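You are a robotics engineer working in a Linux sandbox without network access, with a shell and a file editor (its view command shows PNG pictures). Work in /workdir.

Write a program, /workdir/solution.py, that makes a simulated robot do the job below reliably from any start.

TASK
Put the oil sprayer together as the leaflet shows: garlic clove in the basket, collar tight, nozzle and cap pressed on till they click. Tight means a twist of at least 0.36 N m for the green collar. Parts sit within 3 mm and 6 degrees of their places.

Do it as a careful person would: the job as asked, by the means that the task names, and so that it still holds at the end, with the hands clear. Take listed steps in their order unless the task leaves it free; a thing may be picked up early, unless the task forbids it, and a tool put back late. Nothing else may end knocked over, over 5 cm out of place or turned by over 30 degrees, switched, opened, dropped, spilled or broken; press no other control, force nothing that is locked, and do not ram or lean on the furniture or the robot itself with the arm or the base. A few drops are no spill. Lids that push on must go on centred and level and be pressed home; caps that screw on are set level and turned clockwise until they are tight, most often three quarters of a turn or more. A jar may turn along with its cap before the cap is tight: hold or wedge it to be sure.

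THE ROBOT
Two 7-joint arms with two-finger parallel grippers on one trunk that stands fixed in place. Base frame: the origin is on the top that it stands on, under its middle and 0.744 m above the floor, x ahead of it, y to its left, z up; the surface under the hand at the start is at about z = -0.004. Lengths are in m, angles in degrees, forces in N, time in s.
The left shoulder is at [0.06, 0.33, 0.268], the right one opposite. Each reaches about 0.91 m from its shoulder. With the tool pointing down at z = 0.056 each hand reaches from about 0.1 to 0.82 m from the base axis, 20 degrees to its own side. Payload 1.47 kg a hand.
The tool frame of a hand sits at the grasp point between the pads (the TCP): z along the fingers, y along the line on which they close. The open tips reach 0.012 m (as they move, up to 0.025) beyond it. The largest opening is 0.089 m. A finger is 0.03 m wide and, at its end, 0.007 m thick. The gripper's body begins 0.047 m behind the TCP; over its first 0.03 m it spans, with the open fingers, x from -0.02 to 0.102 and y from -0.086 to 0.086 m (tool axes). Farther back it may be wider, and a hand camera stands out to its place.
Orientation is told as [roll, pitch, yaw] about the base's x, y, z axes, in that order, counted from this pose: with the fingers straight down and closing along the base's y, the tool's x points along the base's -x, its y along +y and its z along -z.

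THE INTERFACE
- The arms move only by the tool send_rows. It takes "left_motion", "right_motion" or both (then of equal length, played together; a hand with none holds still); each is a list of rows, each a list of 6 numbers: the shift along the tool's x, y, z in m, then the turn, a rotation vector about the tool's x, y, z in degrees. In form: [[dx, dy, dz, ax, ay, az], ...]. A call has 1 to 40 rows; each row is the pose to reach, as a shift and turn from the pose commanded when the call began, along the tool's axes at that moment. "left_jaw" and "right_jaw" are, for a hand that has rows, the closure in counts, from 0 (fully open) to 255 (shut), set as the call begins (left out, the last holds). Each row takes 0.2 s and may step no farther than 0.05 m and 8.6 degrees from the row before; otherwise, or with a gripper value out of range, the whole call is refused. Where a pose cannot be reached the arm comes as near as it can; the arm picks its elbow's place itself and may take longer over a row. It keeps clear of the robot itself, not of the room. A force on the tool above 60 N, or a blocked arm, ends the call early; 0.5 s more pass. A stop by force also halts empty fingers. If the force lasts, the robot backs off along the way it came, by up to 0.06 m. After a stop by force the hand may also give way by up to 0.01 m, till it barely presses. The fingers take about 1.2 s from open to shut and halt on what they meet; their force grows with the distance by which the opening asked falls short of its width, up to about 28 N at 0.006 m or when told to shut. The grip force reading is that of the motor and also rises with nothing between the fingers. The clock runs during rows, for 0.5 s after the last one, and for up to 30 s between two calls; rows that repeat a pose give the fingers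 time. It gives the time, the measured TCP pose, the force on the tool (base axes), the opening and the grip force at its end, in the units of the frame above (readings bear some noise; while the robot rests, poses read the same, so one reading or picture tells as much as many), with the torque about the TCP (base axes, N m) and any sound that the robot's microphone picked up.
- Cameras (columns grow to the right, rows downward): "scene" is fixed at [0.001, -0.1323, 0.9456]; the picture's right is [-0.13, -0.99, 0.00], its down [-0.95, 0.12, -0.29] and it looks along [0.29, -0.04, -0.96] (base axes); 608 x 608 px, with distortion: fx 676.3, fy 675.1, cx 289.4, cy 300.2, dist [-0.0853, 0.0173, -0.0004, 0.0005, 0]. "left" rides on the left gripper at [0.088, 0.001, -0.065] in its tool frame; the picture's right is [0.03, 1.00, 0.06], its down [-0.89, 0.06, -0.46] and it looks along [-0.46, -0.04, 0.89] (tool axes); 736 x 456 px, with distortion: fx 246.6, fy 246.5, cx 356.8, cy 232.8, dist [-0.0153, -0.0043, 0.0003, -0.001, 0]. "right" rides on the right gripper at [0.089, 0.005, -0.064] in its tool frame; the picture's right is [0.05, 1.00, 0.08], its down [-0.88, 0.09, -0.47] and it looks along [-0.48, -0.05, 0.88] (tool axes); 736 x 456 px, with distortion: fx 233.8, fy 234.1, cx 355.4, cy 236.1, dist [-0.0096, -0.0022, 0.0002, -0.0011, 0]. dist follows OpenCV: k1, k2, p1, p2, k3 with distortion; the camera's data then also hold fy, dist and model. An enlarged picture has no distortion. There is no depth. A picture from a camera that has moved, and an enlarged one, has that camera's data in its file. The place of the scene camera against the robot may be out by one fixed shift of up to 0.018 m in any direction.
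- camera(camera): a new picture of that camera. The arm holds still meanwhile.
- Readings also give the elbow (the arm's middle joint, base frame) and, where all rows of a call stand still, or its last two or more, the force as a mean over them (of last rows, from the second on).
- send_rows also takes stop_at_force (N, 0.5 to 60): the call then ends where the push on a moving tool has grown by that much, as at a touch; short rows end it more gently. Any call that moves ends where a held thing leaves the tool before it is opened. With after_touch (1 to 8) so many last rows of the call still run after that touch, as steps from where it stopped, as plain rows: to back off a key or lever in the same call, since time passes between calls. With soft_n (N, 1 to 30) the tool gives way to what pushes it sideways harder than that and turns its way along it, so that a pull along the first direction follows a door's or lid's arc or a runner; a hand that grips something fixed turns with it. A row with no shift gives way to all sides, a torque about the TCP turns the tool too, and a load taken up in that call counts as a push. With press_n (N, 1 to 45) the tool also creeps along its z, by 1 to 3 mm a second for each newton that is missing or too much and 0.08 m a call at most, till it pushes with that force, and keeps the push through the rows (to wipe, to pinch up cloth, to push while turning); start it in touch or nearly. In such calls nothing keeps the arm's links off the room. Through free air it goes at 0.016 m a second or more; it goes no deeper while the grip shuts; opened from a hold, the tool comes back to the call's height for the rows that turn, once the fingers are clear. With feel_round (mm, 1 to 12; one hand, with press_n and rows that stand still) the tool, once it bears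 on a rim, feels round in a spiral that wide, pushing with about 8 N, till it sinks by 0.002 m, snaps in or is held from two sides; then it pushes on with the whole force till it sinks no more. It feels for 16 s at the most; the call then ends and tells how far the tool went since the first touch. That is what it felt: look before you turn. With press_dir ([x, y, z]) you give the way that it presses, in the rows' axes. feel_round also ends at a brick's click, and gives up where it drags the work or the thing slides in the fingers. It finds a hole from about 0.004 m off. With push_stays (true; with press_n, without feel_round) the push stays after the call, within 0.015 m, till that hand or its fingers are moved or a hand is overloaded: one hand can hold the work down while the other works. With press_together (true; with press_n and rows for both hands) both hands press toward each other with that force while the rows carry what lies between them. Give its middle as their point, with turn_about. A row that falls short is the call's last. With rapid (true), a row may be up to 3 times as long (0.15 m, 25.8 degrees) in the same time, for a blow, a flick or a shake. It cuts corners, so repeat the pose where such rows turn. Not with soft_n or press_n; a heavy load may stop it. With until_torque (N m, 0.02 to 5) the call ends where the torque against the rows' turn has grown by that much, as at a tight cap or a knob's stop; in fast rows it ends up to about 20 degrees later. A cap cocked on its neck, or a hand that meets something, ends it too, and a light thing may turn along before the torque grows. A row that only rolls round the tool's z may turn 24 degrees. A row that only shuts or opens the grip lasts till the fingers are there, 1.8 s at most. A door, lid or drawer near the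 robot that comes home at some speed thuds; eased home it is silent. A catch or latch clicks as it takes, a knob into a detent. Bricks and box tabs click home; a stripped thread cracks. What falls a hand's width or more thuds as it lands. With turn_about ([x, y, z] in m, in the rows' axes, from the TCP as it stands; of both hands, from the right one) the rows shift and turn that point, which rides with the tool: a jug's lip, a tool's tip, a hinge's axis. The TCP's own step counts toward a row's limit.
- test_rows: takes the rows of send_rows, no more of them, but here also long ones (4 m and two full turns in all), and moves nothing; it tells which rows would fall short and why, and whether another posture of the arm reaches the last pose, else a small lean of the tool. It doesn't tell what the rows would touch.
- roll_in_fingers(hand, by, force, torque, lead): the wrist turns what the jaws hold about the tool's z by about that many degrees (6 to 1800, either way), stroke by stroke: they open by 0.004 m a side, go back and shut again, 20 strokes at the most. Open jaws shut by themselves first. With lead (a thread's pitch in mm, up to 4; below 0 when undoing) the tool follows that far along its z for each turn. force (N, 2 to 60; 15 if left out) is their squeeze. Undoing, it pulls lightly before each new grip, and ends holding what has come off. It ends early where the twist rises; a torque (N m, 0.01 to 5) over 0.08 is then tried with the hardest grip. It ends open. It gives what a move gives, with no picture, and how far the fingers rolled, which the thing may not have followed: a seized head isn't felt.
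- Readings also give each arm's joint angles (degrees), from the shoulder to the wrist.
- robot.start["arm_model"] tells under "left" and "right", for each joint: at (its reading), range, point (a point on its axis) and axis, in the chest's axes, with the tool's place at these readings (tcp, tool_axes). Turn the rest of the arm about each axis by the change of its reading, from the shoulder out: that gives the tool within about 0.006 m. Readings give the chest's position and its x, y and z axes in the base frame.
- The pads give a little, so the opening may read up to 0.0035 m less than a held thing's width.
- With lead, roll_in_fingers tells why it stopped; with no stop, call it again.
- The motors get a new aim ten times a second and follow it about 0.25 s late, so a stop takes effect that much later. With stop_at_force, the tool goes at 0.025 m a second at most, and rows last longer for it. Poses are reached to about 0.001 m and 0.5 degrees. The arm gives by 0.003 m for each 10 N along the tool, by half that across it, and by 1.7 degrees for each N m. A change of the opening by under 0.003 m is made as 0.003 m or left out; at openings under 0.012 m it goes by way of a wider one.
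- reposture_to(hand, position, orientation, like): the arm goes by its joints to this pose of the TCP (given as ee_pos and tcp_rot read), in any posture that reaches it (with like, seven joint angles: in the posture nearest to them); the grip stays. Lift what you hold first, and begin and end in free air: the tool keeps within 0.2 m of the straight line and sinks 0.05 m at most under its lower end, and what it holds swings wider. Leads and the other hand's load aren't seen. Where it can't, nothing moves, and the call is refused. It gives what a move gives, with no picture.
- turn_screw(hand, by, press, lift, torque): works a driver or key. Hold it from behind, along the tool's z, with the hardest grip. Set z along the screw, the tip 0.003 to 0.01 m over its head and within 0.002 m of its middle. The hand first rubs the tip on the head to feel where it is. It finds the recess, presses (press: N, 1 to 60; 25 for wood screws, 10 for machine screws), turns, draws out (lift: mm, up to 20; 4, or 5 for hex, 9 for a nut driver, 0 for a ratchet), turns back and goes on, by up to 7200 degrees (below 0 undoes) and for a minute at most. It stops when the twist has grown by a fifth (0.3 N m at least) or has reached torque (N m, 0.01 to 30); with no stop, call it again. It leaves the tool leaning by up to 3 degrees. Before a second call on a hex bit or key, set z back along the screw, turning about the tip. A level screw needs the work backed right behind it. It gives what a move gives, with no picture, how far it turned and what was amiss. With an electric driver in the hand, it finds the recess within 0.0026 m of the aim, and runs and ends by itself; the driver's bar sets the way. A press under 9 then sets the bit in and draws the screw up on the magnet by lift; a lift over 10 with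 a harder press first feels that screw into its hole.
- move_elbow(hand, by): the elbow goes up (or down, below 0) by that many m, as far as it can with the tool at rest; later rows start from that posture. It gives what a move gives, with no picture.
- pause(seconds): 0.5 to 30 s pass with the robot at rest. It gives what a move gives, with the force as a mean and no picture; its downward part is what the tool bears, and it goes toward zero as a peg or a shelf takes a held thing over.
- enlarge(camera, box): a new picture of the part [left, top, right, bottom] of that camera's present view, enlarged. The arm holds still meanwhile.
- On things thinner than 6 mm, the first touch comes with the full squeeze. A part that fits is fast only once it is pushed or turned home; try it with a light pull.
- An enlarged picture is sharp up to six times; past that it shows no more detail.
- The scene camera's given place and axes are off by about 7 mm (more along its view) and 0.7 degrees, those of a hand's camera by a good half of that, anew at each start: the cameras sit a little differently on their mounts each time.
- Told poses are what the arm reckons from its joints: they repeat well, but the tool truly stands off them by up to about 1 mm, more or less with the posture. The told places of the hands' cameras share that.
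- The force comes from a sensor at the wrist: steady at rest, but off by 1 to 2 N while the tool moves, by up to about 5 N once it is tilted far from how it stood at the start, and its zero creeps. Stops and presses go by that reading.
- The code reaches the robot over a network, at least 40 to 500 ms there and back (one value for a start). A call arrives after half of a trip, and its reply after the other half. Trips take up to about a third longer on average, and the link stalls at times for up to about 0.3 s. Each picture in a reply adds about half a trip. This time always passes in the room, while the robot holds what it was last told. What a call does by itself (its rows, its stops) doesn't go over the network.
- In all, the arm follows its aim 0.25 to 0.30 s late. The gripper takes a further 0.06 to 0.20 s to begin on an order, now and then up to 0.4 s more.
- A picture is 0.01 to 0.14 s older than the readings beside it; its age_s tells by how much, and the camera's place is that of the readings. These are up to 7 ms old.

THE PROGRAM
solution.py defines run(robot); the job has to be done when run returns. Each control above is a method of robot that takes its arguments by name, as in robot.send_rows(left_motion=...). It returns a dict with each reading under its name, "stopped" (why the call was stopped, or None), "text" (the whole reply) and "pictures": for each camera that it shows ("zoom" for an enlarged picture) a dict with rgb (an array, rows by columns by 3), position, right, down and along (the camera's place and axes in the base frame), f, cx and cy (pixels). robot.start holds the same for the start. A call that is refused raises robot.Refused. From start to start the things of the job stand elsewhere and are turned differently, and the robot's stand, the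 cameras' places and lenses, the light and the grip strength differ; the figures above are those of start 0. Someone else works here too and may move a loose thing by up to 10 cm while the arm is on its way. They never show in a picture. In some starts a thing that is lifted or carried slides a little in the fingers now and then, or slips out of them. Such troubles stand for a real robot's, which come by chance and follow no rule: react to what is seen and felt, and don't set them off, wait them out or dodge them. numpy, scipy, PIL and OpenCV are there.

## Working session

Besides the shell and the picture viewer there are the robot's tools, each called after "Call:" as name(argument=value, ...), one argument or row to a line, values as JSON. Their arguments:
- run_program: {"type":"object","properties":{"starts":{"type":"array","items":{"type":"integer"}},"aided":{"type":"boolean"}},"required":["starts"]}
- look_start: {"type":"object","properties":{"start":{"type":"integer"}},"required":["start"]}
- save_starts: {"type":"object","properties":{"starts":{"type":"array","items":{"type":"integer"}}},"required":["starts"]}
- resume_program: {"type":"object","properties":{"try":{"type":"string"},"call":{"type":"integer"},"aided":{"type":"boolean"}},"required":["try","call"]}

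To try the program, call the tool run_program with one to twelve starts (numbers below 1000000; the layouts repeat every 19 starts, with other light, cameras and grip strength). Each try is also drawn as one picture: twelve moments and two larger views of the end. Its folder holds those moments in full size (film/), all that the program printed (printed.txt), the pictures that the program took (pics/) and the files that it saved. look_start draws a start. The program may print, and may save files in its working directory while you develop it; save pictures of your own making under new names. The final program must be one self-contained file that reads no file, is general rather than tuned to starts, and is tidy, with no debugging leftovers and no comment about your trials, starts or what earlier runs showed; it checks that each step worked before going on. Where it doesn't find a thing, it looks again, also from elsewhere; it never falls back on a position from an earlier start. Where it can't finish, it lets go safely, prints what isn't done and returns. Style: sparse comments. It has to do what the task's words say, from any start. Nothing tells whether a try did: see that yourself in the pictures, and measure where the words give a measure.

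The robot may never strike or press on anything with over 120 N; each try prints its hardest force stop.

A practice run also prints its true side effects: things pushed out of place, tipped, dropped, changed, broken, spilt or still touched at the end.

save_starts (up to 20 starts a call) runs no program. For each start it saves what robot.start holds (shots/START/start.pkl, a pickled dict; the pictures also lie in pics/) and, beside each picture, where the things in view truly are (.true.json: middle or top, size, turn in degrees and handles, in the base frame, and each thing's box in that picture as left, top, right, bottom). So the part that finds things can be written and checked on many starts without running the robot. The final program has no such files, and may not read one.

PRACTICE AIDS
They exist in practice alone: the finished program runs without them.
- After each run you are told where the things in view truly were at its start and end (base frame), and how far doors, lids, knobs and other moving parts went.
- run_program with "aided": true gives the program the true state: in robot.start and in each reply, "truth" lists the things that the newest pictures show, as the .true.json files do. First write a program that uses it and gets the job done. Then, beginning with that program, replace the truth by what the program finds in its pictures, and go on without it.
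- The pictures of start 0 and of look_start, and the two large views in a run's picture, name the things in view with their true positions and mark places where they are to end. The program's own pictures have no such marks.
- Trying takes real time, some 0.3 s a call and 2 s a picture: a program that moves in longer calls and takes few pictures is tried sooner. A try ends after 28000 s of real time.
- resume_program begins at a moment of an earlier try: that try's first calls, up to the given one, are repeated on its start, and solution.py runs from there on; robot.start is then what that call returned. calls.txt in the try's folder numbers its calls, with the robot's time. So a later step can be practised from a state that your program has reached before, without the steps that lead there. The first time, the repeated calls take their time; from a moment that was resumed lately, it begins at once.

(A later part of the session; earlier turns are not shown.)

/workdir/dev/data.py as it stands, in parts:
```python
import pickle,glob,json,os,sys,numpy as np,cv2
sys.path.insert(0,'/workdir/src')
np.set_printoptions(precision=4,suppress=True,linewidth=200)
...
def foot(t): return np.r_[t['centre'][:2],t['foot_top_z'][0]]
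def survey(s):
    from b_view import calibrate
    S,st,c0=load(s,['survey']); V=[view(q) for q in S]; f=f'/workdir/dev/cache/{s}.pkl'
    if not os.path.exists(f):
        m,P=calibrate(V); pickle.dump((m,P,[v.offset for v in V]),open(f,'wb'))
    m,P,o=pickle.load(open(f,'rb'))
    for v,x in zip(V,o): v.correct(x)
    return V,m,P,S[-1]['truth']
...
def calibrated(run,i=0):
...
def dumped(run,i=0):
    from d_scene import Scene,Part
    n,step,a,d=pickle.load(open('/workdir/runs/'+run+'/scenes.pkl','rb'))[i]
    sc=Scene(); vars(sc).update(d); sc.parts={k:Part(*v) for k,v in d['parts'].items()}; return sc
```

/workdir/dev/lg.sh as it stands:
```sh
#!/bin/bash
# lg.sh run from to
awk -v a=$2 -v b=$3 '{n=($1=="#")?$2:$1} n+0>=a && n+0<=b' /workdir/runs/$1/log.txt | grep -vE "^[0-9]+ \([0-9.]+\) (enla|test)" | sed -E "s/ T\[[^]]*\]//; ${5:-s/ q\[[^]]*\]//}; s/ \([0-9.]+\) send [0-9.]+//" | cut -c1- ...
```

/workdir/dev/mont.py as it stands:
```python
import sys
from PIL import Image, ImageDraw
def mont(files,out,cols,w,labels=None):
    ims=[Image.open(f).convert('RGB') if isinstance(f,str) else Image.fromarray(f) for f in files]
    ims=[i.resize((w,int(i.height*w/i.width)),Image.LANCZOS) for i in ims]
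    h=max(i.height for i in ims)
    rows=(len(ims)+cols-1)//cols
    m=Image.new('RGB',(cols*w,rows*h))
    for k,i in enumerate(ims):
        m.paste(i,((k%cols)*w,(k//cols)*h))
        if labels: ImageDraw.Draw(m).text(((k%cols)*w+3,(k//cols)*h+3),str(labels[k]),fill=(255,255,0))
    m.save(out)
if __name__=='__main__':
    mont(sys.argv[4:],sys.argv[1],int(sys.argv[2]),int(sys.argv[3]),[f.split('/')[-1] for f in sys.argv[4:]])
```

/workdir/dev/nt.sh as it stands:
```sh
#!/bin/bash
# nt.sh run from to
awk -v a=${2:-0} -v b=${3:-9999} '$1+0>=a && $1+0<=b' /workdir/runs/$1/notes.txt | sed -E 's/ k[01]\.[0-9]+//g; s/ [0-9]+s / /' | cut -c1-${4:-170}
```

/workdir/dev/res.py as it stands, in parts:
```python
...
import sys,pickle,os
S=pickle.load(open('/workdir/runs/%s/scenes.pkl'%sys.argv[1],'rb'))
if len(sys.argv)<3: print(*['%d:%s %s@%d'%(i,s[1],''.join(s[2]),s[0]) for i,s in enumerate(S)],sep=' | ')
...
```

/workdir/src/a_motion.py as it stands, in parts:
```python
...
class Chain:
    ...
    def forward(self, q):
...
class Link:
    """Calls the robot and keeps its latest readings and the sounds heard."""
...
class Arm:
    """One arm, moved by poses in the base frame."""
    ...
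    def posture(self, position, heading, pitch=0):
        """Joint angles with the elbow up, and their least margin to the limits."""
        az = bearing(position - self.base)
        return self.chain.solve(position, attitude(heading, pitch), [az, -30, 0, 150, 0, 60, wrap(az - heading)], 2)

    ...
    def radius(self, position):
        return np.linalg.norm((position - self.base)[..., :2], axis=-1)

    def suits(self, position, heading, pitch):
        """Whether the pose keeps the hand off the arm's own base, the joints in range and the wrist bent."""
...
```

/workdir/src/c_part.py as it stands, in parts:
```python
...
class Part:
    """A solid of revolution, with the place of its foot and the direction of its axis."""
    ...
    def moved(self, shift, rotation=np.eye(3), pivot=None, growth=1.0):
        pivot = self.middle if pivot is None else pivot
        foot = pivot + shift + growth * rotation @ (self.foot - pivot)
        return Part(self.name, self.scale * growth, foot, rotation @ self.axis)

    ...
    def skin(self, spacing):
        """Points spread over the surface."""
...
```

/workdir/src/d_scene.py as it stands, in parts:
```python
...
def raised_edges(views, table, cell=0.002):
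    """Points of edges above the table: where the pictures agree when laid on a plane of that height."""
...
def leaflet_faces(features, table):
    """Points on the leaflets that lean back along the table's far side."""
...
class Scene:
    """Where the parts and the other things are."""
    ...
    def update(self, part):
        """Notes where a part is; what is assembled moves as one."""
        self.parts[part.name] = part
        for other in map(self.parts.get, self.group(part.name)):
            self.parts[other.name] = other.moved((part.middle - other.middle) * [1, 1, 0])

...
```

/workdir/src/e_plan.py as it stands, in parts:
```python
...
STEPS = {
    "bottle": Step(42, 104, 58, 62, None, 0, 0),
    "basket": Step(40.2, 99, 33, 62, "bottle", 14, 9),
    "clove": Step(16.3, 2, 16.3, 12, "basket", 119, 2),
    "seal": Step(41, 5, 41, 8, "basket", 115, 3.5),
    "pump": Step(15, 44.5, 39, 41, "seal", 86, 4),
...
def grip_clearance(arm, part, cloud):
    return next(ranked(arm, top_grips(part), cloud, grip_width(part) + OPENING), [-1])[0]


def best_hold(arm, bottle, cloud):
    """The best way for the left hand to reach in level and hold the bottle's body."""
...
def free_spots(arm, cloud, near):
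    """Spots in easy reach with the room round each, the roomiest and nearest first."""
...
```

```bash
cd /workdir && dev/nt.sh 030_start78 95 190; dev/lg.sh 030_start78 98 106; dev/nt.sh 030_start81 250 300; dev/nt.sh 030_start76 135 180; ls runs/030_start78/film | head -20
```

```text
97 inspect seal tilt 0.5 (0) err[-0.6 -0.5 -1.8] 0.7438 moved[0.1 -0.2 -0.8]
97 STEP install pump
100 grip 0.02033 [426.0 -400.2 64.6] h-10 p0 s0
101 confirm pump tilt 0.0 (0) err[-1.1 -0.1 0.1] 0.5719
103 confirm pump tilt 0.0 (104) err[-114.2 54.6 14.1] -0.02267
103 TROUBLE the pump is no longer where it was
132 SURVEY table -0.0028 k 0.958 true -0.0030 0.966 missing [] pump tilt 73.1 (73) err[0.3 -1.2 -0.6]
132 STEP install pump
138 examine pump tilt 73.0 (73) err[-0.1 0.9 -1.1] 0.4926
140 grip -0.0105 [527.8 -471.1 28.3] h327 p10 s0
141 confirm pump tilt 73.0 (73) err[-0.9 -0.2 -1.1] 0.5052
143 confirm pump tilt 73.0 (73) err[-1.3 0.5 -1.0] 0.5029
144 TROUBLE the fingers met something beside the pump
173 SURVEY table -0.0028 k 0.958 true -0.0030 0.966 missing [] pump tilt 73.0 (73) err[0.5 -1.1 -0.5]
173 STEP install pump
181 examine pump tilt 73.0 (73) err[0.2 0.8 -1.2] 0.4971
183 grip -0.0168 [527.9 -470.8 28.2] h327 p10 s0
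184 confirm pump tilt 73.0 (73) err[-0.7 -0.2 -1.2] 0.503
186 confirm pump tilt 73.0 (73) err[-1.2 0.5 -1.1] 0.5009
187 TROUBLE the fingers met something beside the pump
98 r [275.4 -290.8 229.7] [0.5 0.0 139.8] F[-0.4 0.3 -0.2] g49.6   pump 427 -400 31 y11.0 t0
99 r [427.0 -400.6 230.0] [-0.3 0.2 170.1] F[-0.4 0.2 0.4] g26.8   pump 427 -400 31 y11.0 t0
# 100 grip 0.02033 [426.0 -400.2 64.6] h-10 p0 s0
# 101 confirm pump k0.958 tilt 0.0 (0) err[-1.1 -0.1 0.1] 0.5719
102 r [424.4 -399.7 109.8] [0.2 0.0 170.0] F[-0.7 0.3 -0.1] g26.8   pump 515 -462 18 y73.0 t112
# 103 confirm pump k0.958 tilt 0.0 (104) err[-114.2 54.6 14.1] -0.02267
# 103 TROUBLE the pump is no longer where it was
104 r [424.9 -400.1 300.4] [0.2 0.1 170.0] F[0.0 -0.1 0.2] g26.8   pump 535 -475 14 y45.0 t73
105 r [424.8 -400.2 379.7] [0.2 0.1 170.0] F[-0.6 0.3 -0.1] g26.8   pump 535 -475 14 y45.0 t73
106 (1.4) repo 191.2 r [310.0 -549.8 359.5] [0.0 0.2 89.8] F[-0.4 0.2 0.1] g26.8   pump 535 -475 14 y45.0 t73
251 inspect nozzle tilt 0.3 (0) err[-1.4 0.6 -1.9] 0.4869 moved[-1.7 -1.6 -0.9]
251 STEP install cap
254 grip 0.025 [318.6 -354.8 32.2] h-10 p0 s0
255 confirm cap tilt 0.0 (0) err[0.4 0.3 -0.5] 0.4997
257 confirm cap tilt 0.0 (0) err[0.4 0.4 -0.4] 0.6029
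259 carry 0.025 [259.8 -195.8 173.9] h-10 p0 s0
260 TROUBLE the part slipped out of the fingers
292 SURVEY table -0.0052 k 1.040 true -0.0050 1.042 missing []
292 STEP install cap
298 examine cap tilt 0.1 (0) err[-0.1 -0.3 -0.9] 0.5643
300 grip 0.025 [318.3 -354.0 31.9] h-10 p0 s0
136 inspect pump tilt 0.7 (0) err[0.1 0.9 0.3] 0.5483 moved[0.9 -0.1 0.4]
136 STEP install collar
139 grip 0.01863 [331.8 -260.5 25.9] h70 p0 s0
140 confirm collar tilt 0.0 (0) err[0.5 0.8 -0.5] 0.5113
142 confirm collar tilt 0.0 (0) err[69.5 48.3 -0.5] -0.3081
142 TROUBLE the collar is no longer where it was
171 SURVEY table -0.0039 k 0.995 true -0.0040 1.000 missing []
171 STEP install collar
177 examine collar tilt 0.1 (0) err[0.3 -0.2 -0.3] 0.5086
179 grip 0.01489 [354.1 -348.6 26.1] h50 p0 s0
180 confirm collar tilt 0.1 (0) err[0.4 0.5 -0.2] 0.5333
00_0s.png
01_26s.png
02_73s.png
03_101s.png
04_123s.png
05_162s.png
06_196s.png
07_273s.png
08_320s.png
09_451s.png
10_548s.png
11_673s.png
```

View /workdir/runs/030_start78/film.png

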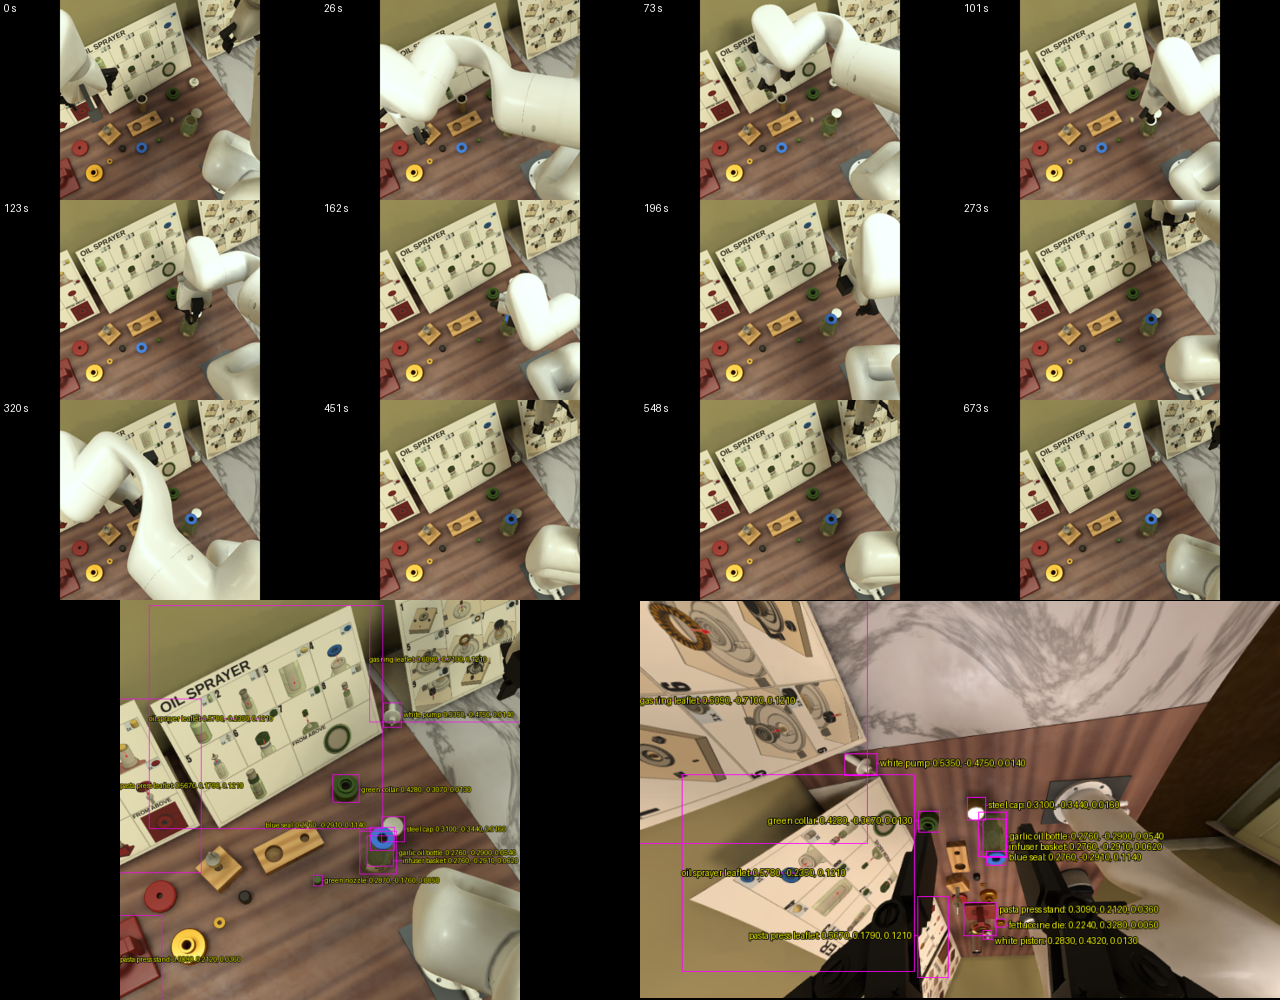

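```bash
cd /workdir && cat dev/data.py; cat /tmp/p1.py; cat > dev/plot.py <<'E'
import sys,pickle; sys.path[:0]=['/workdir/src','/workdir/dev']
from f_job import *
def load(run,i):
    n,step,a,sc=pickle.load(open('/workdir/runs/%s/scenes.pkl'%run,'rb'))[i]
    s=Scene(); sc=dict(sc); sc.pop('mount'); vars(s).update(sc); s.parts={k:Part(*v) for k,v in sc['parts'].items()}
    s.guesses={k:[Part(*v) for v in g] for k,g in sc['guesses'].items()}
    st=pickle.load(open('/workdir/runs/%s/out.pkl'%run,'rb'))[1]
    class R: start=st
    L=Link(R); return s,Arm(L,'right'),Arm(L,'left')
def draw(s,marks=(),k=700):
    im=np.full((int(.65*k),int(1.15*k),3),255,np.uint8); px=lambda p:(int((0.32-p[1])*k),int((0.66-p[0])*k))
    for c,col in ((s.fixtures,0),(s.felt,2),(np.vstack([p.skin(.005) for p in s.parts.values()]),1)):
        for p in c[np.argsort(c[:,2])]:
            v=int(np.clip(200-(p[2]-s.table)*1500,0,200)); cv2.circle(im,px(p),1,[(v,v,v),(v,180,v),(0,0,255)][col],-1)
    for n,p in s.parts.items(): cv2.putText(im,n[:3],px(p.middle),0,.35,(200,0,0))
    for m in marks: cv2.circle(im,px(m),3,(0,0,255),1)
    return im
E
cat > /tmp/a.py <<'E'
import sys; sys.path[:0]=['/workdir/dev']
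from plot import *
ims=[]
for run,i in (('030_start70',0),('030_start75',3),('030_start78',5),('029_start56',4)):
    s,r,l=load(run,i); ims.append(draw(s))
cv2.imwrite('/tmp/a.png',np.vstack([np.hstack(ims[:2]),np.hstack(ims[2:])]))
E
python /tmp/a.py
```

```text
import pickle,glob,json,os,sys,numpy as np,cv2
sys.path.insert(0,'/workdir/src')
np.set_printoptions(precision=4,suppress=True,linewidth=200)
from mont import mont
RUNS={int(d.split('start')[1]):d for d in sorted(glob.glob('/workdir/runs/01[456]_*'))}
def load(s,tags=None):
    d=RUNS[s] if isinstance(s,int) else '/workdir/runs/'+s
    shots,start,c0=pickle.load(open(d+'/out.pkl','rb')); out=[]
    for q,f in zip(shots,sorted(glob.glob(d+'/pics/*zoom.png'))):
        if tags and not any(t in q['tag'] for t in tags): continue
        q['pic']['rgb']=cv2.imread(f)[...,::-1].copy(); out.append(q)
    return out,start,c0
def view(q,mount=np.zeros(6)):
    from b_view import View
    v=View(q['pic'],q['p'],q['R'],q['gap'],mount); v.truth=q['truth']; v.tag=q['tag']; return v
def foot(t): return np.r_[t['centre'][:2],t['foot_top_z'][0]]
def survey(s):
    from b_view import calibrate
    S,st,c0=load(s,['survey']); V=[view(q) for q in S]; f=f'/workdir/dev/cache/{s}.pkl'
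    if not os.path.exists(f):
        m,P=calibrate(V); pickle.dump((m,P,[v.offset for v in V]),open(f,'wb'))
    m,P,o=pickle.load(open(f,'rb'))
    for v,x in zip(V,o): v.correct(x)
    return V,m,P,S[-1]['truth']
def kz(T):
    return np.mean([T['bottle']['size'][2]/.118,T['basket']['size'][2]/.107]),np.mean([T[n]['foot_top_z'][0] for n in ('bottle','basket','seal','collar','cap','nozzle')])
def draw(v,parts,img=None,up=1,others=()):
    img=cv2.resize(v.rgb,None,fx=up,fy=up,interpolation=cv2.INTER_CUBIC) if img is None else img
    for p in parts:
        P,D,W=p.outline(v.origin,max(.001,5/up/v.pixels_per_m(p.middle)),[o for o in others if o is not p]); m=v.shows(P)
        for q,w in zip((v.project(P[m])+.5)*up-.5,W[m]): cv2.circle(img,(int(q[0]*16),int(q[1]*16)),14,(255,0,255) if w>W.max()*.9 else (0,255,255),-1,cv2.LINE_AA,4)
    return img
def scene(s,fresh=False):
    from d_scene import Scene
    V,m,P,T=survey(s); f=f'/workdir/dev/cache/scene{s}.pkl'
    if fresh or not os.path.exists(f):
        sc=Scene(); sc.survey(V,P); pickle.dump(sc,open(f,'wb'))
    return pickle.load(open(f,'rb')),V,m,T
def shots(run,tag):
    return load(run,[tag])[0]
def surveys(run):
    """list of (views, mount, features, truth) for each survey in a dev run"""
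    from b_view import calibrate
    S=load(run,['survey'])[0]; return [S[i:i+13] for i in range(0,len(S)-12,13)]
def calibrated(run,i=0):
    from b_view import calibrate
    d='/workdir/runs/'+run; shots_=pickle.load(open(d+'/out.pkl','rb'))[0]; files=sorted(glob.glob(d+'/pics/*zoom.png'))
    S=[(q,f) for q,f in zip(shots_,files) if 'survey' in q['tag']][13*i:13*i+13]
    for q,f in S: q['pic']['rgb']=cv2.imread(f)[...,::-1].copy()
    V=[view(q) for q,_ in S]; f=f'/workdir/dev/cache/{run}_{i}.pkl'
    if not os.path.exists(f):
        m,P=calibrate(V); pickle.dump((m,P,[v.offset for v in V]),open(f,'wb'))
    m,P,o=pickle.load(open(f,'rb'))
    for v,x in zip(V,o): v.correct(x)
    return V,m,P,S[-1][0]['truth']
def dumped(run,i=0):
    from d_scene import Scene,Part
    n,step,a,d=pickle.load(open('/workdir/runs/'+run+'/scenes.pkl','rb'))[i]
    sc=Scene(); vars(sc).update(d); sc.parts={k:Part(*v) for k,v in d['parts'].items()}; return sc
import sys,time; sys.path.insert(0,'/workdir/dev')
from data import *
from e_plan import *
cv2.setNumThreads(1)
for s in sorted(RUNS)[:19][int(sys.argv[1])::2]:
    sc,V,m,T=scene(s,len(sys.argv)>2); k,z0=kz(T)
    class R: start=pickle.load(open(RUNS[s]+'/out.pkl','rb'))[1]
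    r=Arm(Link(R),'right'); l=Arm(Link(R),'left'); t0=time.time()
    bad=[n for n in STEPS if n not in sc.parts or np.linalg.norm((sc.parts[n].middle-T[n]['centre'])[:2])>.003]
    sp=work_spot(sc,r,l); b=sc.parts['bottle']; o='%2d %s dk%.1f %s '%(s,bad,(sc.scale/k-1)*100,'stay' if sp is None else '%s h%.2f'%(sp,crossing_height(r,b,sp,sc.cloud(['bottle']),sc.table)))
    if sp is not None: sc.update(b.moved(np.r_[sp-b.foot[:2],0]))
    N=list(STEPS); h=best_hold(l,sc.parts['bottle'],sc.cloud(N[:6])); o+='hold %.0f/%s'%(h.clearance*1e3,h.heading)
    for i,n in enumerate(N):
        p=sc.parts[n] if i else b
        if not i and sp is None: continue
        c,op=next(ranked(r,top_grips(p),sc.cloud(N[1:i]+[n]),grip_width(p)+OPENING),(-1,None))
        o+=' %s %.0f%s'%(n[:3],c*1e3,'/p%d'%op.pitch if op and op.pitch else '')
    print(o,'%.0fs'%(time.time()-t0),flush=True)
```

View /tmp/a.png

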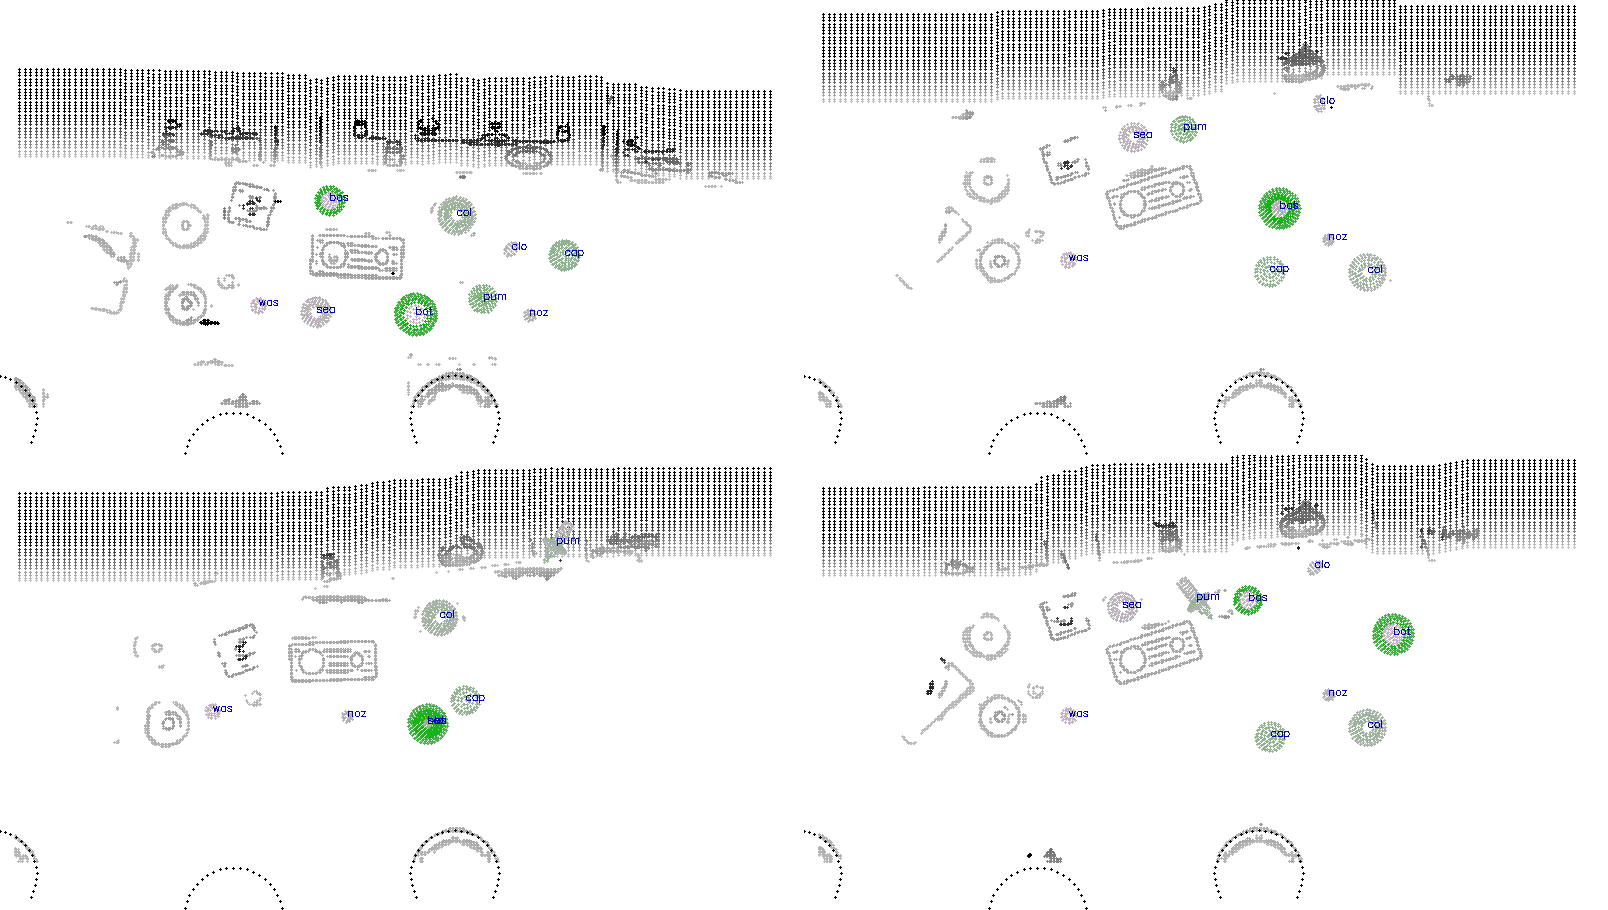

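```bash
cd /workdir && dev/lg.sh 030_start75 110 114; dev/lg.sh 030_start78 140 144; dev/lg.sh 029_start56 112 116;  dev/lg.sh 029_start57 103 107; cat > /tmp/a.py <<'E'
import sys; sys.path[:0]=['/workdir/dev']
from plot import *
np.set_printoptions(precision=3,suppress=True)
s,r,l=load('030_start70',0); names=list(STEPS); b=s.parts['bottle']
cloud=s.cloud(['bottle'])
for spot,room in zip(*free_spots(r,cloud,b.foot)):
    if room>b.radius+.002 and -0.48<spot[1]<-0.08:
        there=b.moved(np.r_[spot-b.foot[:2],0]); h=best_hold(l,there,s.cloud(names[:6])); o='%s %.3f hold %.3f %s'%(spot,room,h.clearance,h.heading)
        for n,name in enumerate(names):
            if n and np.linalg.norm(s.parts[name].middle[:2]-spot)<.18:
                c=s.cloud(names[:n+1]); o+=' %s %.0f/%.0f'%(name[:3],1e3*grip_clearance(r,s.parts[name],np.vstack([c,there.skin(.005)])),1e3*grip_clearance(r,s.parts[name],c))
        print(o)
print({n:p.middle for n,p in load('029_start57',4)[0].parts.items()})
E
python /tmp/a.py
```

```text
# 110 grip -0.0056 [511.8 -416.5 25.7] h7 p0 s0
# 111 confirm clove k0.996 tilt 90.0 (0) err[2.5 -0.3 1.5] 0.4529
112 r [512.8 -416.2 59.5] [0.2 0.0 179.9] F[0.2 0.7 0.8] g28.0   clove 511 -416 5 y174.0 t0
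# 113 confirm clove k0.996 tilt 90.0 (0) err[2.8 0.0 1.4] 0.373
114 r [513.1 -416.1 55.5] [0.2 0.1 179.9] F[-0.4 0.5 0.7] g28.0 row 1: touch  clove 511 -416 5 y174.0 t0
# 114 TROUBLE the fingers met something beside the clove
# 140 grip -0.0105 [527.8 -471.1 28.3] h327 p10 s0
# 141 confirm pump k0.958 tilt 73.0 (73) err[-0.9 -0.2 -1.1] 0.5052
142 r [527.8 -470.1 76.9] [-0.1 9.9 147.4] F[-0.7 1.0 0.6] g50.0   pump 535 -475 14 y45.0 t73
# 143 confirm pump k0.963 tilt 73.0 (73) err[-1.3 0.5 -1.0] 0.5029
144 r [528.0 -470.0 76.5] [-0.2 10.3 147.4] F[-0.7 1.3 0.0] g50.0 row 1: touch  pump 535 -475 14 y45.0 t73
# 144 TROUBLE the fingers met something beside the pump
# 112 grip -0.0013 [449.4 -243.6 30.3] h39 p0 s0
# 113 confirm pump k0.997 tilt 73.6 (73) err[-0.9 0.3 -1.2] 0.4999
114 r [449.2 -243.8 77.7] [-0.1 0.0 -140.5] F[0.2 0.0 -0.2] g50.7   pump 454 -240 16 y120.0 t73
# 115 confirm pump k0.999 tilt 73.6 (73) err[-0.7 0.2 -1.1] 0.4888
116 r [450.3 -243.8 43.3] [0.4 0.1 -141.0] F[-0.4 -0.4 1.3] g50.7 row 2: touch  pump 454 -240 16 y120.0 t73
# 116 TROUBLE the fingers met something beside the pump
# 103 grip -0.0036 [305.6 -231.2 28.5] h9 p0 s0
# 104 confirm pump k0.998 tilt 73.4 (73) err[0.7 -0.1 -0.0] 0.4351
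105 r [305.2 -231.1 76.0] [-0.1 -0.2 -170.9] F[-0.1 -0.1 0.0] g50.7   pump 310 -230 13 y-98.0 t73
# 106 confirm pump k0.998 tilt 73.4 (73) err[0.5 -0.1 -0.0] 0.4322
107 r [305.8 -230.8 50.7] [0.4 0.3 -170.9] F[-0.2 0.1 0.7] g50.7 row 2: touch  pump 310 -220 13 y-94.0 t74
# 107 TROUBLE the fingers met something beside the pump
[ 0.36 -0.44] 0.052 hold -0.002 -70 clo -23/18 pum 25/25 col 13/13 noz 25/25 cap 16/25
[ 0.36 -0.46] 0.049 hold -0.002 -70 clo -33/18 pum 25/25 col 13/13 noz 25/25 cap 12/25
[ 0.36 -0.42] 0.047 hold -0.001 -75 clo -19/18 pum 25/25 col 11/13 noz 25/25 cap 16/25
[ 0.38 -0.4 ] 0.043 hold -0.000 -70 clo -0/18 pum 16/25 col 7/13 noz 25/25 cap 22/25
[ 0.36 -0.4 ] 0.042 hold -0.001 -75 clo -20/18 pum 24/25 col 3/13 noz 25/25 cap 16/25
[ 0.3 -0.3] 0.035 hold -0.000 -75 bas 23/23 clo 18/18 pum 16/25 col -4/13 noz 25/25
[ 0.36 -0.26] 0.036 hold -0.001 -65 bas 23/23 clo 18/18 pum 25/25 col 16/13
[ 0.38 -0.24] 0.037 hold -0.005 -65 bas 23/23 col 13/13
[ 0.38 -0.26] 0.036 hold -0.005 -65 bas 23/23 clo 18/18 col 16/13
[ 0.38 -0.22] 0.036 hold -0.007 -65 bas 16/23 col 13/13
[ 0.36 -0.22] 0.034 hold -0.006 -75 bas 15/23 sea 14/14 col 13/13
[ 0.34 -0.44] 0.036 hold -0.002 -75 clo -34/18 pum 25/25 col 13/13 noz 25/25 cap 15/25
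[ 0.36 -0.24] 0.032 hold -0.002 -65 bas 23/23 clo 18/18 col 13/13
[ 0.38 -0.42] 0.033 hold -0.001 -70 clo -1/18 pum 14/25 col 8/13 noz 25/25 cap 20/25
[ 0.38 -0.44] 0.032 hold -0.001 -70 clo -13/18 pum 16/25 col 13/13 noz 25/25 cap 18/25
[ 0.38 -0.46] 0.033 hold -0.002 -65 clo -22/18 pum 25/25 col 13/13 noz 25/25 cap 14/25
{'bottle': array([ 0.247, -0.008,  0.055]), 'basket': array([ 0.226, -0.135,  0.05 ]), 'clove': array([ 0.368, -0.385,  0.003]), 'seal': array([ 0.371, -0.351,  0.001]), 'pump': array([ 0.311, -0.23 ,  0.013]), 'collar': array([ 0.333, -0.261,  0.011]), 'nozzle': array([ 0.344, -0.017,  0.004]), 'cap': array([ 0.201, -0.406,  0.014]), 'washer': array([ 0.219,  0.058, -0.002])}
```

```bash
cd /workdir && dev/lg.sh 029_start62 174 181 260 's/x//'; dev/lg.sh 029_start63 100 122 230 's/x//' | sed 's/right hand out of reach, approached as far as the arm can//'; python - <<'E'
import pickle,numpy as np
np.set_printoptions(precision=3,suppress=True)
st=pickle.load(open('/workdir/runs/030_start70/out.pkl','rb'))[1]; m=st['arm_model']['right']
print(m['range'],m['at']); print(np.array(m['point'])+st['chest position'],np.array(m['tcp'])+st['chest position'])
E
```

```text
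174 r [314.9 -311.6 229.7] [0.1 0.1 -76.4] F[-0.2 0.8 0.0] g30.4 q[19 -46 -12 154 -9 72 -91]   cap 326 -361 16 y-66.0 t90
# 175 eamine cap k1.032 tilt 89.9 (90) err[0.2 -0.4 0.1] 0.5243
176 r [314.4 -357.8 230.3] [-0.1 59.0 -143.5] F[2.5 0.1 -1.9] g55.5 q[-25 -76 -34 181 28 58 -88]  {'right hand out of reach, approached as far as the arm can': "row 13 (row 13: the arm would meet the robot's body; short by 0.005 m and 9.0 degrees)"} cap 326 -3
177 r [314.4 -357.8 230.4] [-0.1 59.0 -143.4] F[2.5 0.2 -1.9] g55.5 q[-25 -76 -34 181 28 58 -88]  {'right hand out of reach, approached as far as the arm can': "row 1 (row 1: the arm would meet the robot's body; short by 0.003 m and 5.0 degrees)"} cap 326 -361
178 r [314.4 -357.7 230.4] [-0.1 59.0 -143.4] F[2.5 0.2 -2.0] g55.5 q[-25 -76 -34 181 28 58 -88]  {'right hand out of reach, approached as far as the arm can': "row 1 (row 1: the arm would meet the robot's body; short by 0.003 m and 6.0 degrees)"} cap 326 -361
179 r [314.4 -357.7 230.4] [-0.1 59.0 -143.4] F[2.5 0.2 -2.0] g55.5 q[-25 -76 -34 181 28 58 -88]  {'right hand out of reach, approached as far as the arm can': "row 1 (row 1: the arm would meet the robot's body; short by 0.003 m and 6.0 degrees)"} cap 326 -361
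# 179 TROUBLE the right hand fell short of its goal
180 r [314.1 -356.9 300.1] [-0.1 59.0 -143.3] F[2.4 0.0 -1.9] g55.5 q[-21 -79 -27 172 31 63 -78]   cap 326 -361 16 y-66.0 t90
181 r [313.8 -357.0 380.3] [-0.1 59.0 -143.4] F[2.2 0.4 -2.0] g55.5 q[-16 -75 -22 160 32 67 -70]   cap 326 -361 16 y-66.0 t90
# 100 eamine bottle k0.986 tilt 90.1 (0) err[60.3 -131.5 -30.1] 0.4641
101 r [129.5 -8.4 230.4] [0.1 -35.3 -96.7] F[0.3 -0.2 0.3] g69.5 q[46 4 34 113 -4 99 -2]   bottle 206 -140 50 y159.0 t0
# 102 grip -0.0004 [129.1 -8.8 29.1] h83 p-35 s90
# 103 confirm bottle k0.980 tilt 90.1 (0) err[112.0 92.4 -30.9] 0.4967
104 r [128.0 -9.1 92.0] [-0.3 -35.0 -96.4] F[-0.2 0.0 0.4] g69.5 q[47 16 33 124 -9 78 4]   bottle 206 -140 50 y159.0 t0
# 105 confirm bottle k0.995 tilt 90.1 (0) err[110.9 92.0 -30.4] 0.4963
106 r [128.5 -10.1 29.1] [0.1 -34.8 -96.7] F[0.2 0.3 0.4] g69.5 q[49 25 31 126 -14 69 8]   bottle 206 -140 50 y159.0 t0
107 r [128.6 -10.0 29.3] [0.1 -34.7 -96.7] F[0.2 -0.1 0.5] g56.2 q[49 25 31 126 -14 69 8]   bottle 206 -140 50 y159.0 t0
# 107 carry 0.025 [182.2 -69.4 63.5] h103 p55 s0
108 r [128.4 -8.4 324.5] [0.1 -34.7 -96.6] F[0.2 -0.3 -0.7] g56.2 q[45 1 35 101 -2 114 -4]   bottle 206 -140 50 y159.0 t0
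109 r [182.1 -69.9 324.9] [0.2 55.4 -76.7] F[-0.6 -0.3 -0.7] g56.2 q[56 -72 -19 167 34 55 -71]   bottle 206 -140 50 y159.0 t0
110 r [181.5 -70.5 84.5] [0.2 55.3 -76.8] F[-0.1 -0.1 -0.4] g56.2 q[75 -93 -128 178 -94 46 -44]   bottle 206 -140 50 y159.0 t0
# 111 held bottle k0.995 tilt 0.4 (0) err[82.5 8.2 25.3] 0.4754 moved[-0.7 0.1 0.2]
112 r [181.9 -69.0 74.0] [0.2 55.3 -76.7] F[-0.3 -0.2 -0.8] g56.2 q[76 -94 -132 176 -97 45 -44]   bottle 206 -140 50 y159.0 t0
113 r [181.7 -69.2 64.5] [0.2 55.3 -76.8] F[-0.1 0.0 -0.7] g56.2 q[110 -55 -128 177 -71 -4 -54]  {'': "row 3 (row 3: the arm would meet the robot's body; short by 0.003 m an
# 113 carry 0.025 [271.9 -425.1 63.4] h393 p55 s0
114 r [182.9 -69.3 142.8] [0.3 55.3 -76.7] F[-0.1 -0.1 -0.4] g56.2 q[75 -92 -106 181 -74 44 -40]  {'': "row 5 (row 5: the arm would meet the robot's body; short by 0.013 m a
115 r [182.9 -70.2 143.1] [0.2 55.3 -76.8] F[0.0 -0.3 -0.8] g56.2 q[74 -94 -107 181 -75 47 -40]  {'': 'row 1 (row 1: joint 4 at its end (1 is at the shoulder); short by 0.01
116 r [182.9 -70.1 143.2] [0.3 55.3 -76.7] F[-0.2 -0.1 -0.7] g56.2 q[74 -94 -107 181 -75 47 -40]  {'': 'row 1 (row 1: joint 4 at its end (1 is at the shoulder); short by 0.0
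117 r [182.9 -70.1 143.2] [0.3 55.3 -76.7] F[0.0 -0.2 -0.8] g56.2 q[74 -94 -107 181 -75 47 -40]  {'': 'row 1 (row 1: joint 4 at its end (1 is at the shoulder); short by 0.03
118 r [182.9 -70.1 143.2] [0.3 55.3 -76.7] F[0.0 -0.3 -0.7] g56.2 q[74 -94 -107 181 -75 47 -40]  {'': 'row 1 (row 1: joint 4 at its end (1 is at the shoulder); short by 0.03
# 118 TROUBLE the right hand fell short of its goal
# 118 carry 0.025 [271.9 -425.1 63.4] h393 p55 s0
119 r [183.2 -69.9 268.5] [0.2 55.2 -76.8] F[-0.2 -0.1 -0.8] g56.2 q[88 -103 -62 174 -43 54 -24]   bottle 206 -140 50 y159.0 t0
120 r [265.9 -406.9 268.2] [0.1 55.2 -143.3] F[-0.2 -0.5 -0.7] g56.2 q[-8 -101 -58 169 -16 72 -55]   bottle 206 -140 50 y159.0 t0
121 r [272.3 -424.7 268.2] [-0.2 55.2 -147.3] F[-0.4 -0.3 -0.6] g56.2 q[-9 -98 -59 169 -17 69 -54]   bottle 206 -140 50 y159.0 t0
122 r [271.6 -425.3 84.7] [-0.1 55.2 -147.3] F[-0.2 -0.4 -0.6] g56.2 q[-15 -76 -107 177 -50 50 -80]   bottle 206 -140 50 y159.0 t0
[[-175.0, 175.0], [-116.0, 118.0], [-175.0, 175.0], [-3.0, 181.0], [-175.0, 175.0], [-95.0, 178.0], [-175.0, 175.0]] [-55.71, -38.23, 28.11, 122.14, 17.03, 92.49, 147.88]
[[ 0.06  -0.33   0.268]
 [ 0.06  -0.33   0.268]
 [-0.042 -0.18   0.498]
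 [-0.001 -0.197  0.527]
 [ 0.298 -0.358  0.616]
 [ 0.298 -0.358  0.616]
 [ 0.362 -0.398  0.519]] [ 0.362 -0.398  0.369]
```

```bash
cd /workdir && cat > /tmp/a.py <<'E'
import sys; sys.path[:0]=['/workdir/dev']
from plot import *
s,r,l=load('030_start70',0)
print(' '*8+'   '.join('%-15s'%('p%d'%p) for p in (-35,-20,0,24,40,55,70,89)))
for z in (.03,.23):
  for rad in (.15,.18,.22,.26,.3,.35,.4,.45,.5):
    o='z%.2f r%.2f '%(z,rad)
    for p in (-35,-20,0,24,40,55,70,89):
        for w in range(0,150,10):
            pos=r.base+[rad,0,z]; q,m=r.posture(pos,w,p); wr=r.radius(r.chain.forward(q)[2][4])
            o+=('%d'%min(9,wr/.04) if r.suits(pos,w,p) else '.' if m<=4 else '-' if q[5]>15 and abs(q[4])<100 else 's' if q[5]<=15 else 'f')
        o+='   '
    print(o)
E
python /tmp/a.py
```

```text
        p-35              p-20              p0                p24               p40               p55               p70               p89            
z0.03 r0.15 555555444......   4433...........   ...............   .............34   .........44455.   ...............   ...............   ....--.........   
z0.03 r0.18 6666655544.....   4444444........   ...............   ..........34444   ........4455566   ........5566...   ....-..........   ....-55........   
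z0.03 r0.22 777766655544...   55555554443....   ...............   ........4445555   ......344556677   ......45567788.   ...............   ...345.........   
z0.03 r0.26 88887776665544f   66666665554444s   444444444444444   .ssss4445556666   ....f4455667788   .....4556778899   ...f......8999.   ..3445.........   
z0.03 r0.30 99998887766555f   77777776665555s   555555555555555   .ssss5556667777   ..fff5566778899   ....f5667889999   ..f.....8899999   ..f456....99999   
z0.03 r0.35 99999998887766f   99888887777666s   666666666666666   sssss6667778889   sffff6677889999   .s.ff6678999999   .......88999999   ..ff6....999999   
z0.03 r0.40 999999999988777   99999999888777s   888888888888888   ssss77788899999   sffff7788999999   s.fff7889999999   .....7899999999   ..ff...99999999   
z0.03 r0.45 999999999999888   999999999999888   999999999999999   ssss88899999999   ssfff8899999999   s.fff8999999999   ....f8999999999   ......99999999.   
z0.03 r0.50 999999999999999   999999999999999   999999999999999   ssss99999999999   ssff99999999999   s.fff9999999999   s..fff99999999.   .....f9999999..   
z0.23 r0.15 5555544433221--   44333333222110-   11111111111111-   .-----112233334   ..----223344555   ..----334456667   .....-445667778   .....-556678889   
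z0.23 r0.18 666655544332210   444444433322111   222222222222222   000011222334444   ....11233445566   .....2344566777   .....3445677888   .....4556778999   
z0.23 r0.22 777766655443221   555555444433222   333333333333333   111122233444555   ....12334556677   .....2345667788   .....3456678899   .....4567789999   
z0.23 r0.26 888877766554332   666666555444333   444444444444444   222233344555666   ....23345567778   .....3455678899   .....3456789999   .....4567899999   
z0.23 r0.30 999988877655443   777777666555444   555555555555555   333334455666777   ...233456677889   ....34456789999   ....34567899999   ....35678999999   
z0.23 r0.35 999999988776554   998888877766655   666666666666666   444455566778889   333445567789999   .s3345567899999   ..f345678999999   ....45678999999   
z0.23 r0.40 999999999887765   999999998877766   888888888888888   555666778889999   ss5556678999999   ss4556778999999   .fff56789999999   ..fff6789999999   
z0.23 r0.45 999999999998877   999999999998887   999999999999999   777778889999999   ss6677889999999   ssf667899999999   sfff67899999999   .ffff7899999999   
z0.23 r0.50 999999999999988   999999999999999   999999999999999   888889999999999   ss7788999999999   ssf788999999999   sfff7899999999.   sfffff99999999.   
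```

```bash
cd /workdir && cat > /tmp/a.py <<'E'
import sys; sys.path[:0]=['/workdir/dev']
from data import *
from d_scene import *
import time
cv2.setNumThreads(1)
out={}
for run,i,j in [('030_start75',1,3),('030_start78',1,5),('029_start56',1,4)]+[('030_start%d'%s,0,0) for s in range(70,82)]:
    V,m,P,T=calibrated(run,i); sc=dumped(run,j); t=time.time()
    tops=raised_edges(V,sc.table); out[run,i]=tops
    for part in sc.parts.values(): tops=tops[cKDTree(part.skin(0.003)[:, :2]).query(tops[:, :2])[0] > 0.008]
    L=leaflet_faces(P,sc.table); tall=tops[(tops[:,2]>sc.table+.04)&(tops[:,0]>.14)]; tall=tall[cKDTree(L).query(tall)[0]>.025]
    for n in ('threaded spindle','pasta press stand'):
        if n in T: tall=tall[np.linalg.norm(tall[:,:2]-T[n]['centre'][:2],axis=1)>(.02 if 'spin' in n else .1)]
    print(run,i,'%.0fs'%(time.time()-t),len(tall),' '.join('(%d %d %d)'%tuple(p*1000) for p in tall[:9]),flush=True)
E
python /tmp/a.py
```

```text
030_start75 1 3s 8 (506 -434 112) (594 -400 40) (594 -398 43) (594 -396 43) (594 -394 43) (596 -398 40) (596 -396 40) (596 -394 40)
030_start78 1 3s 1 (510 -480 75)
029_start56 1 3s 13 (424 -85 40) (498 -58 55) (500 -58 55) (500 -56 49) (502 -56 49) (504 -56 52) (524 -376 94) (526 -386 94) (528 -386 94)
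030_start70 0 3s 65 (196 24 107) (196 26 107) (198 8 113) (198 10 113) (198 12 110) (198 14 110) (198 18 110) (198 20 110) (198 22 110)
030_start71 0 3s 19 (420 -298 48) (420 -296 48) (420 -294 51) (420 -292 51) (420 -290 51) (420 -286 54) (422 -296 45) (422 -294 45) (422 -292 45)
030_start72 0 3s 57 (470 -190 78) (470 -188 78) (504 -606 111) (506 -608 96) (506 -606 108) (508 -608 99) (508 -606 111) (510 -608 105) (510 -606 114)
030_start73 0 3s 292 (330 -128 56) (330 -126 56) (330 -124 56) (330 -122 56) (332 -134 53) (332 -132 56) (332 -130 56) (332 -128 56) (332 -122 56)
030_start74 0 3s 18 (142 -36 115) (142 -34 118) (142 -32 118) (142 -30 118) (142 -28 118) (142 -26 118) (144 -38 118) (144 -36 118) (144 -32 121)
030_start75 0 3s 9 (376 -158 103) (376 -156 106) (530 -574 106) (532 -574 103) (534 -574 103) (594 -398 40) (594 -396 40) (596 -396 40) (596 -394 40)
030_start76 0 3s 5 (380 -109 107) (414 -542 62) (414 -540 62) (414 -538 65) (416 -538 59)
030_start77 0 3s 1 (446 -640 60)
030_start78 0 3s 34 (336 -91 81) (336 -89 81) (336 -87 81) (400 -162 48) (400 -160 48) (400 -158 48) (400 -156 45) (444 -101 78) (444 -99 75)
030_start79 0 3s 2 (508 -556 62) (508 -554 62)
030_start80 0 3s 3 (364 16 105) (366 18 102) (366 20 102)
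030_start81 0 3s 118 (160 -288 69) (160 -286 72) (160 -284 72) (162 -298 72) (162 -296 72) (162 -294 72) (162 -292 72) (162 -290 72) (162 -288 72)
```

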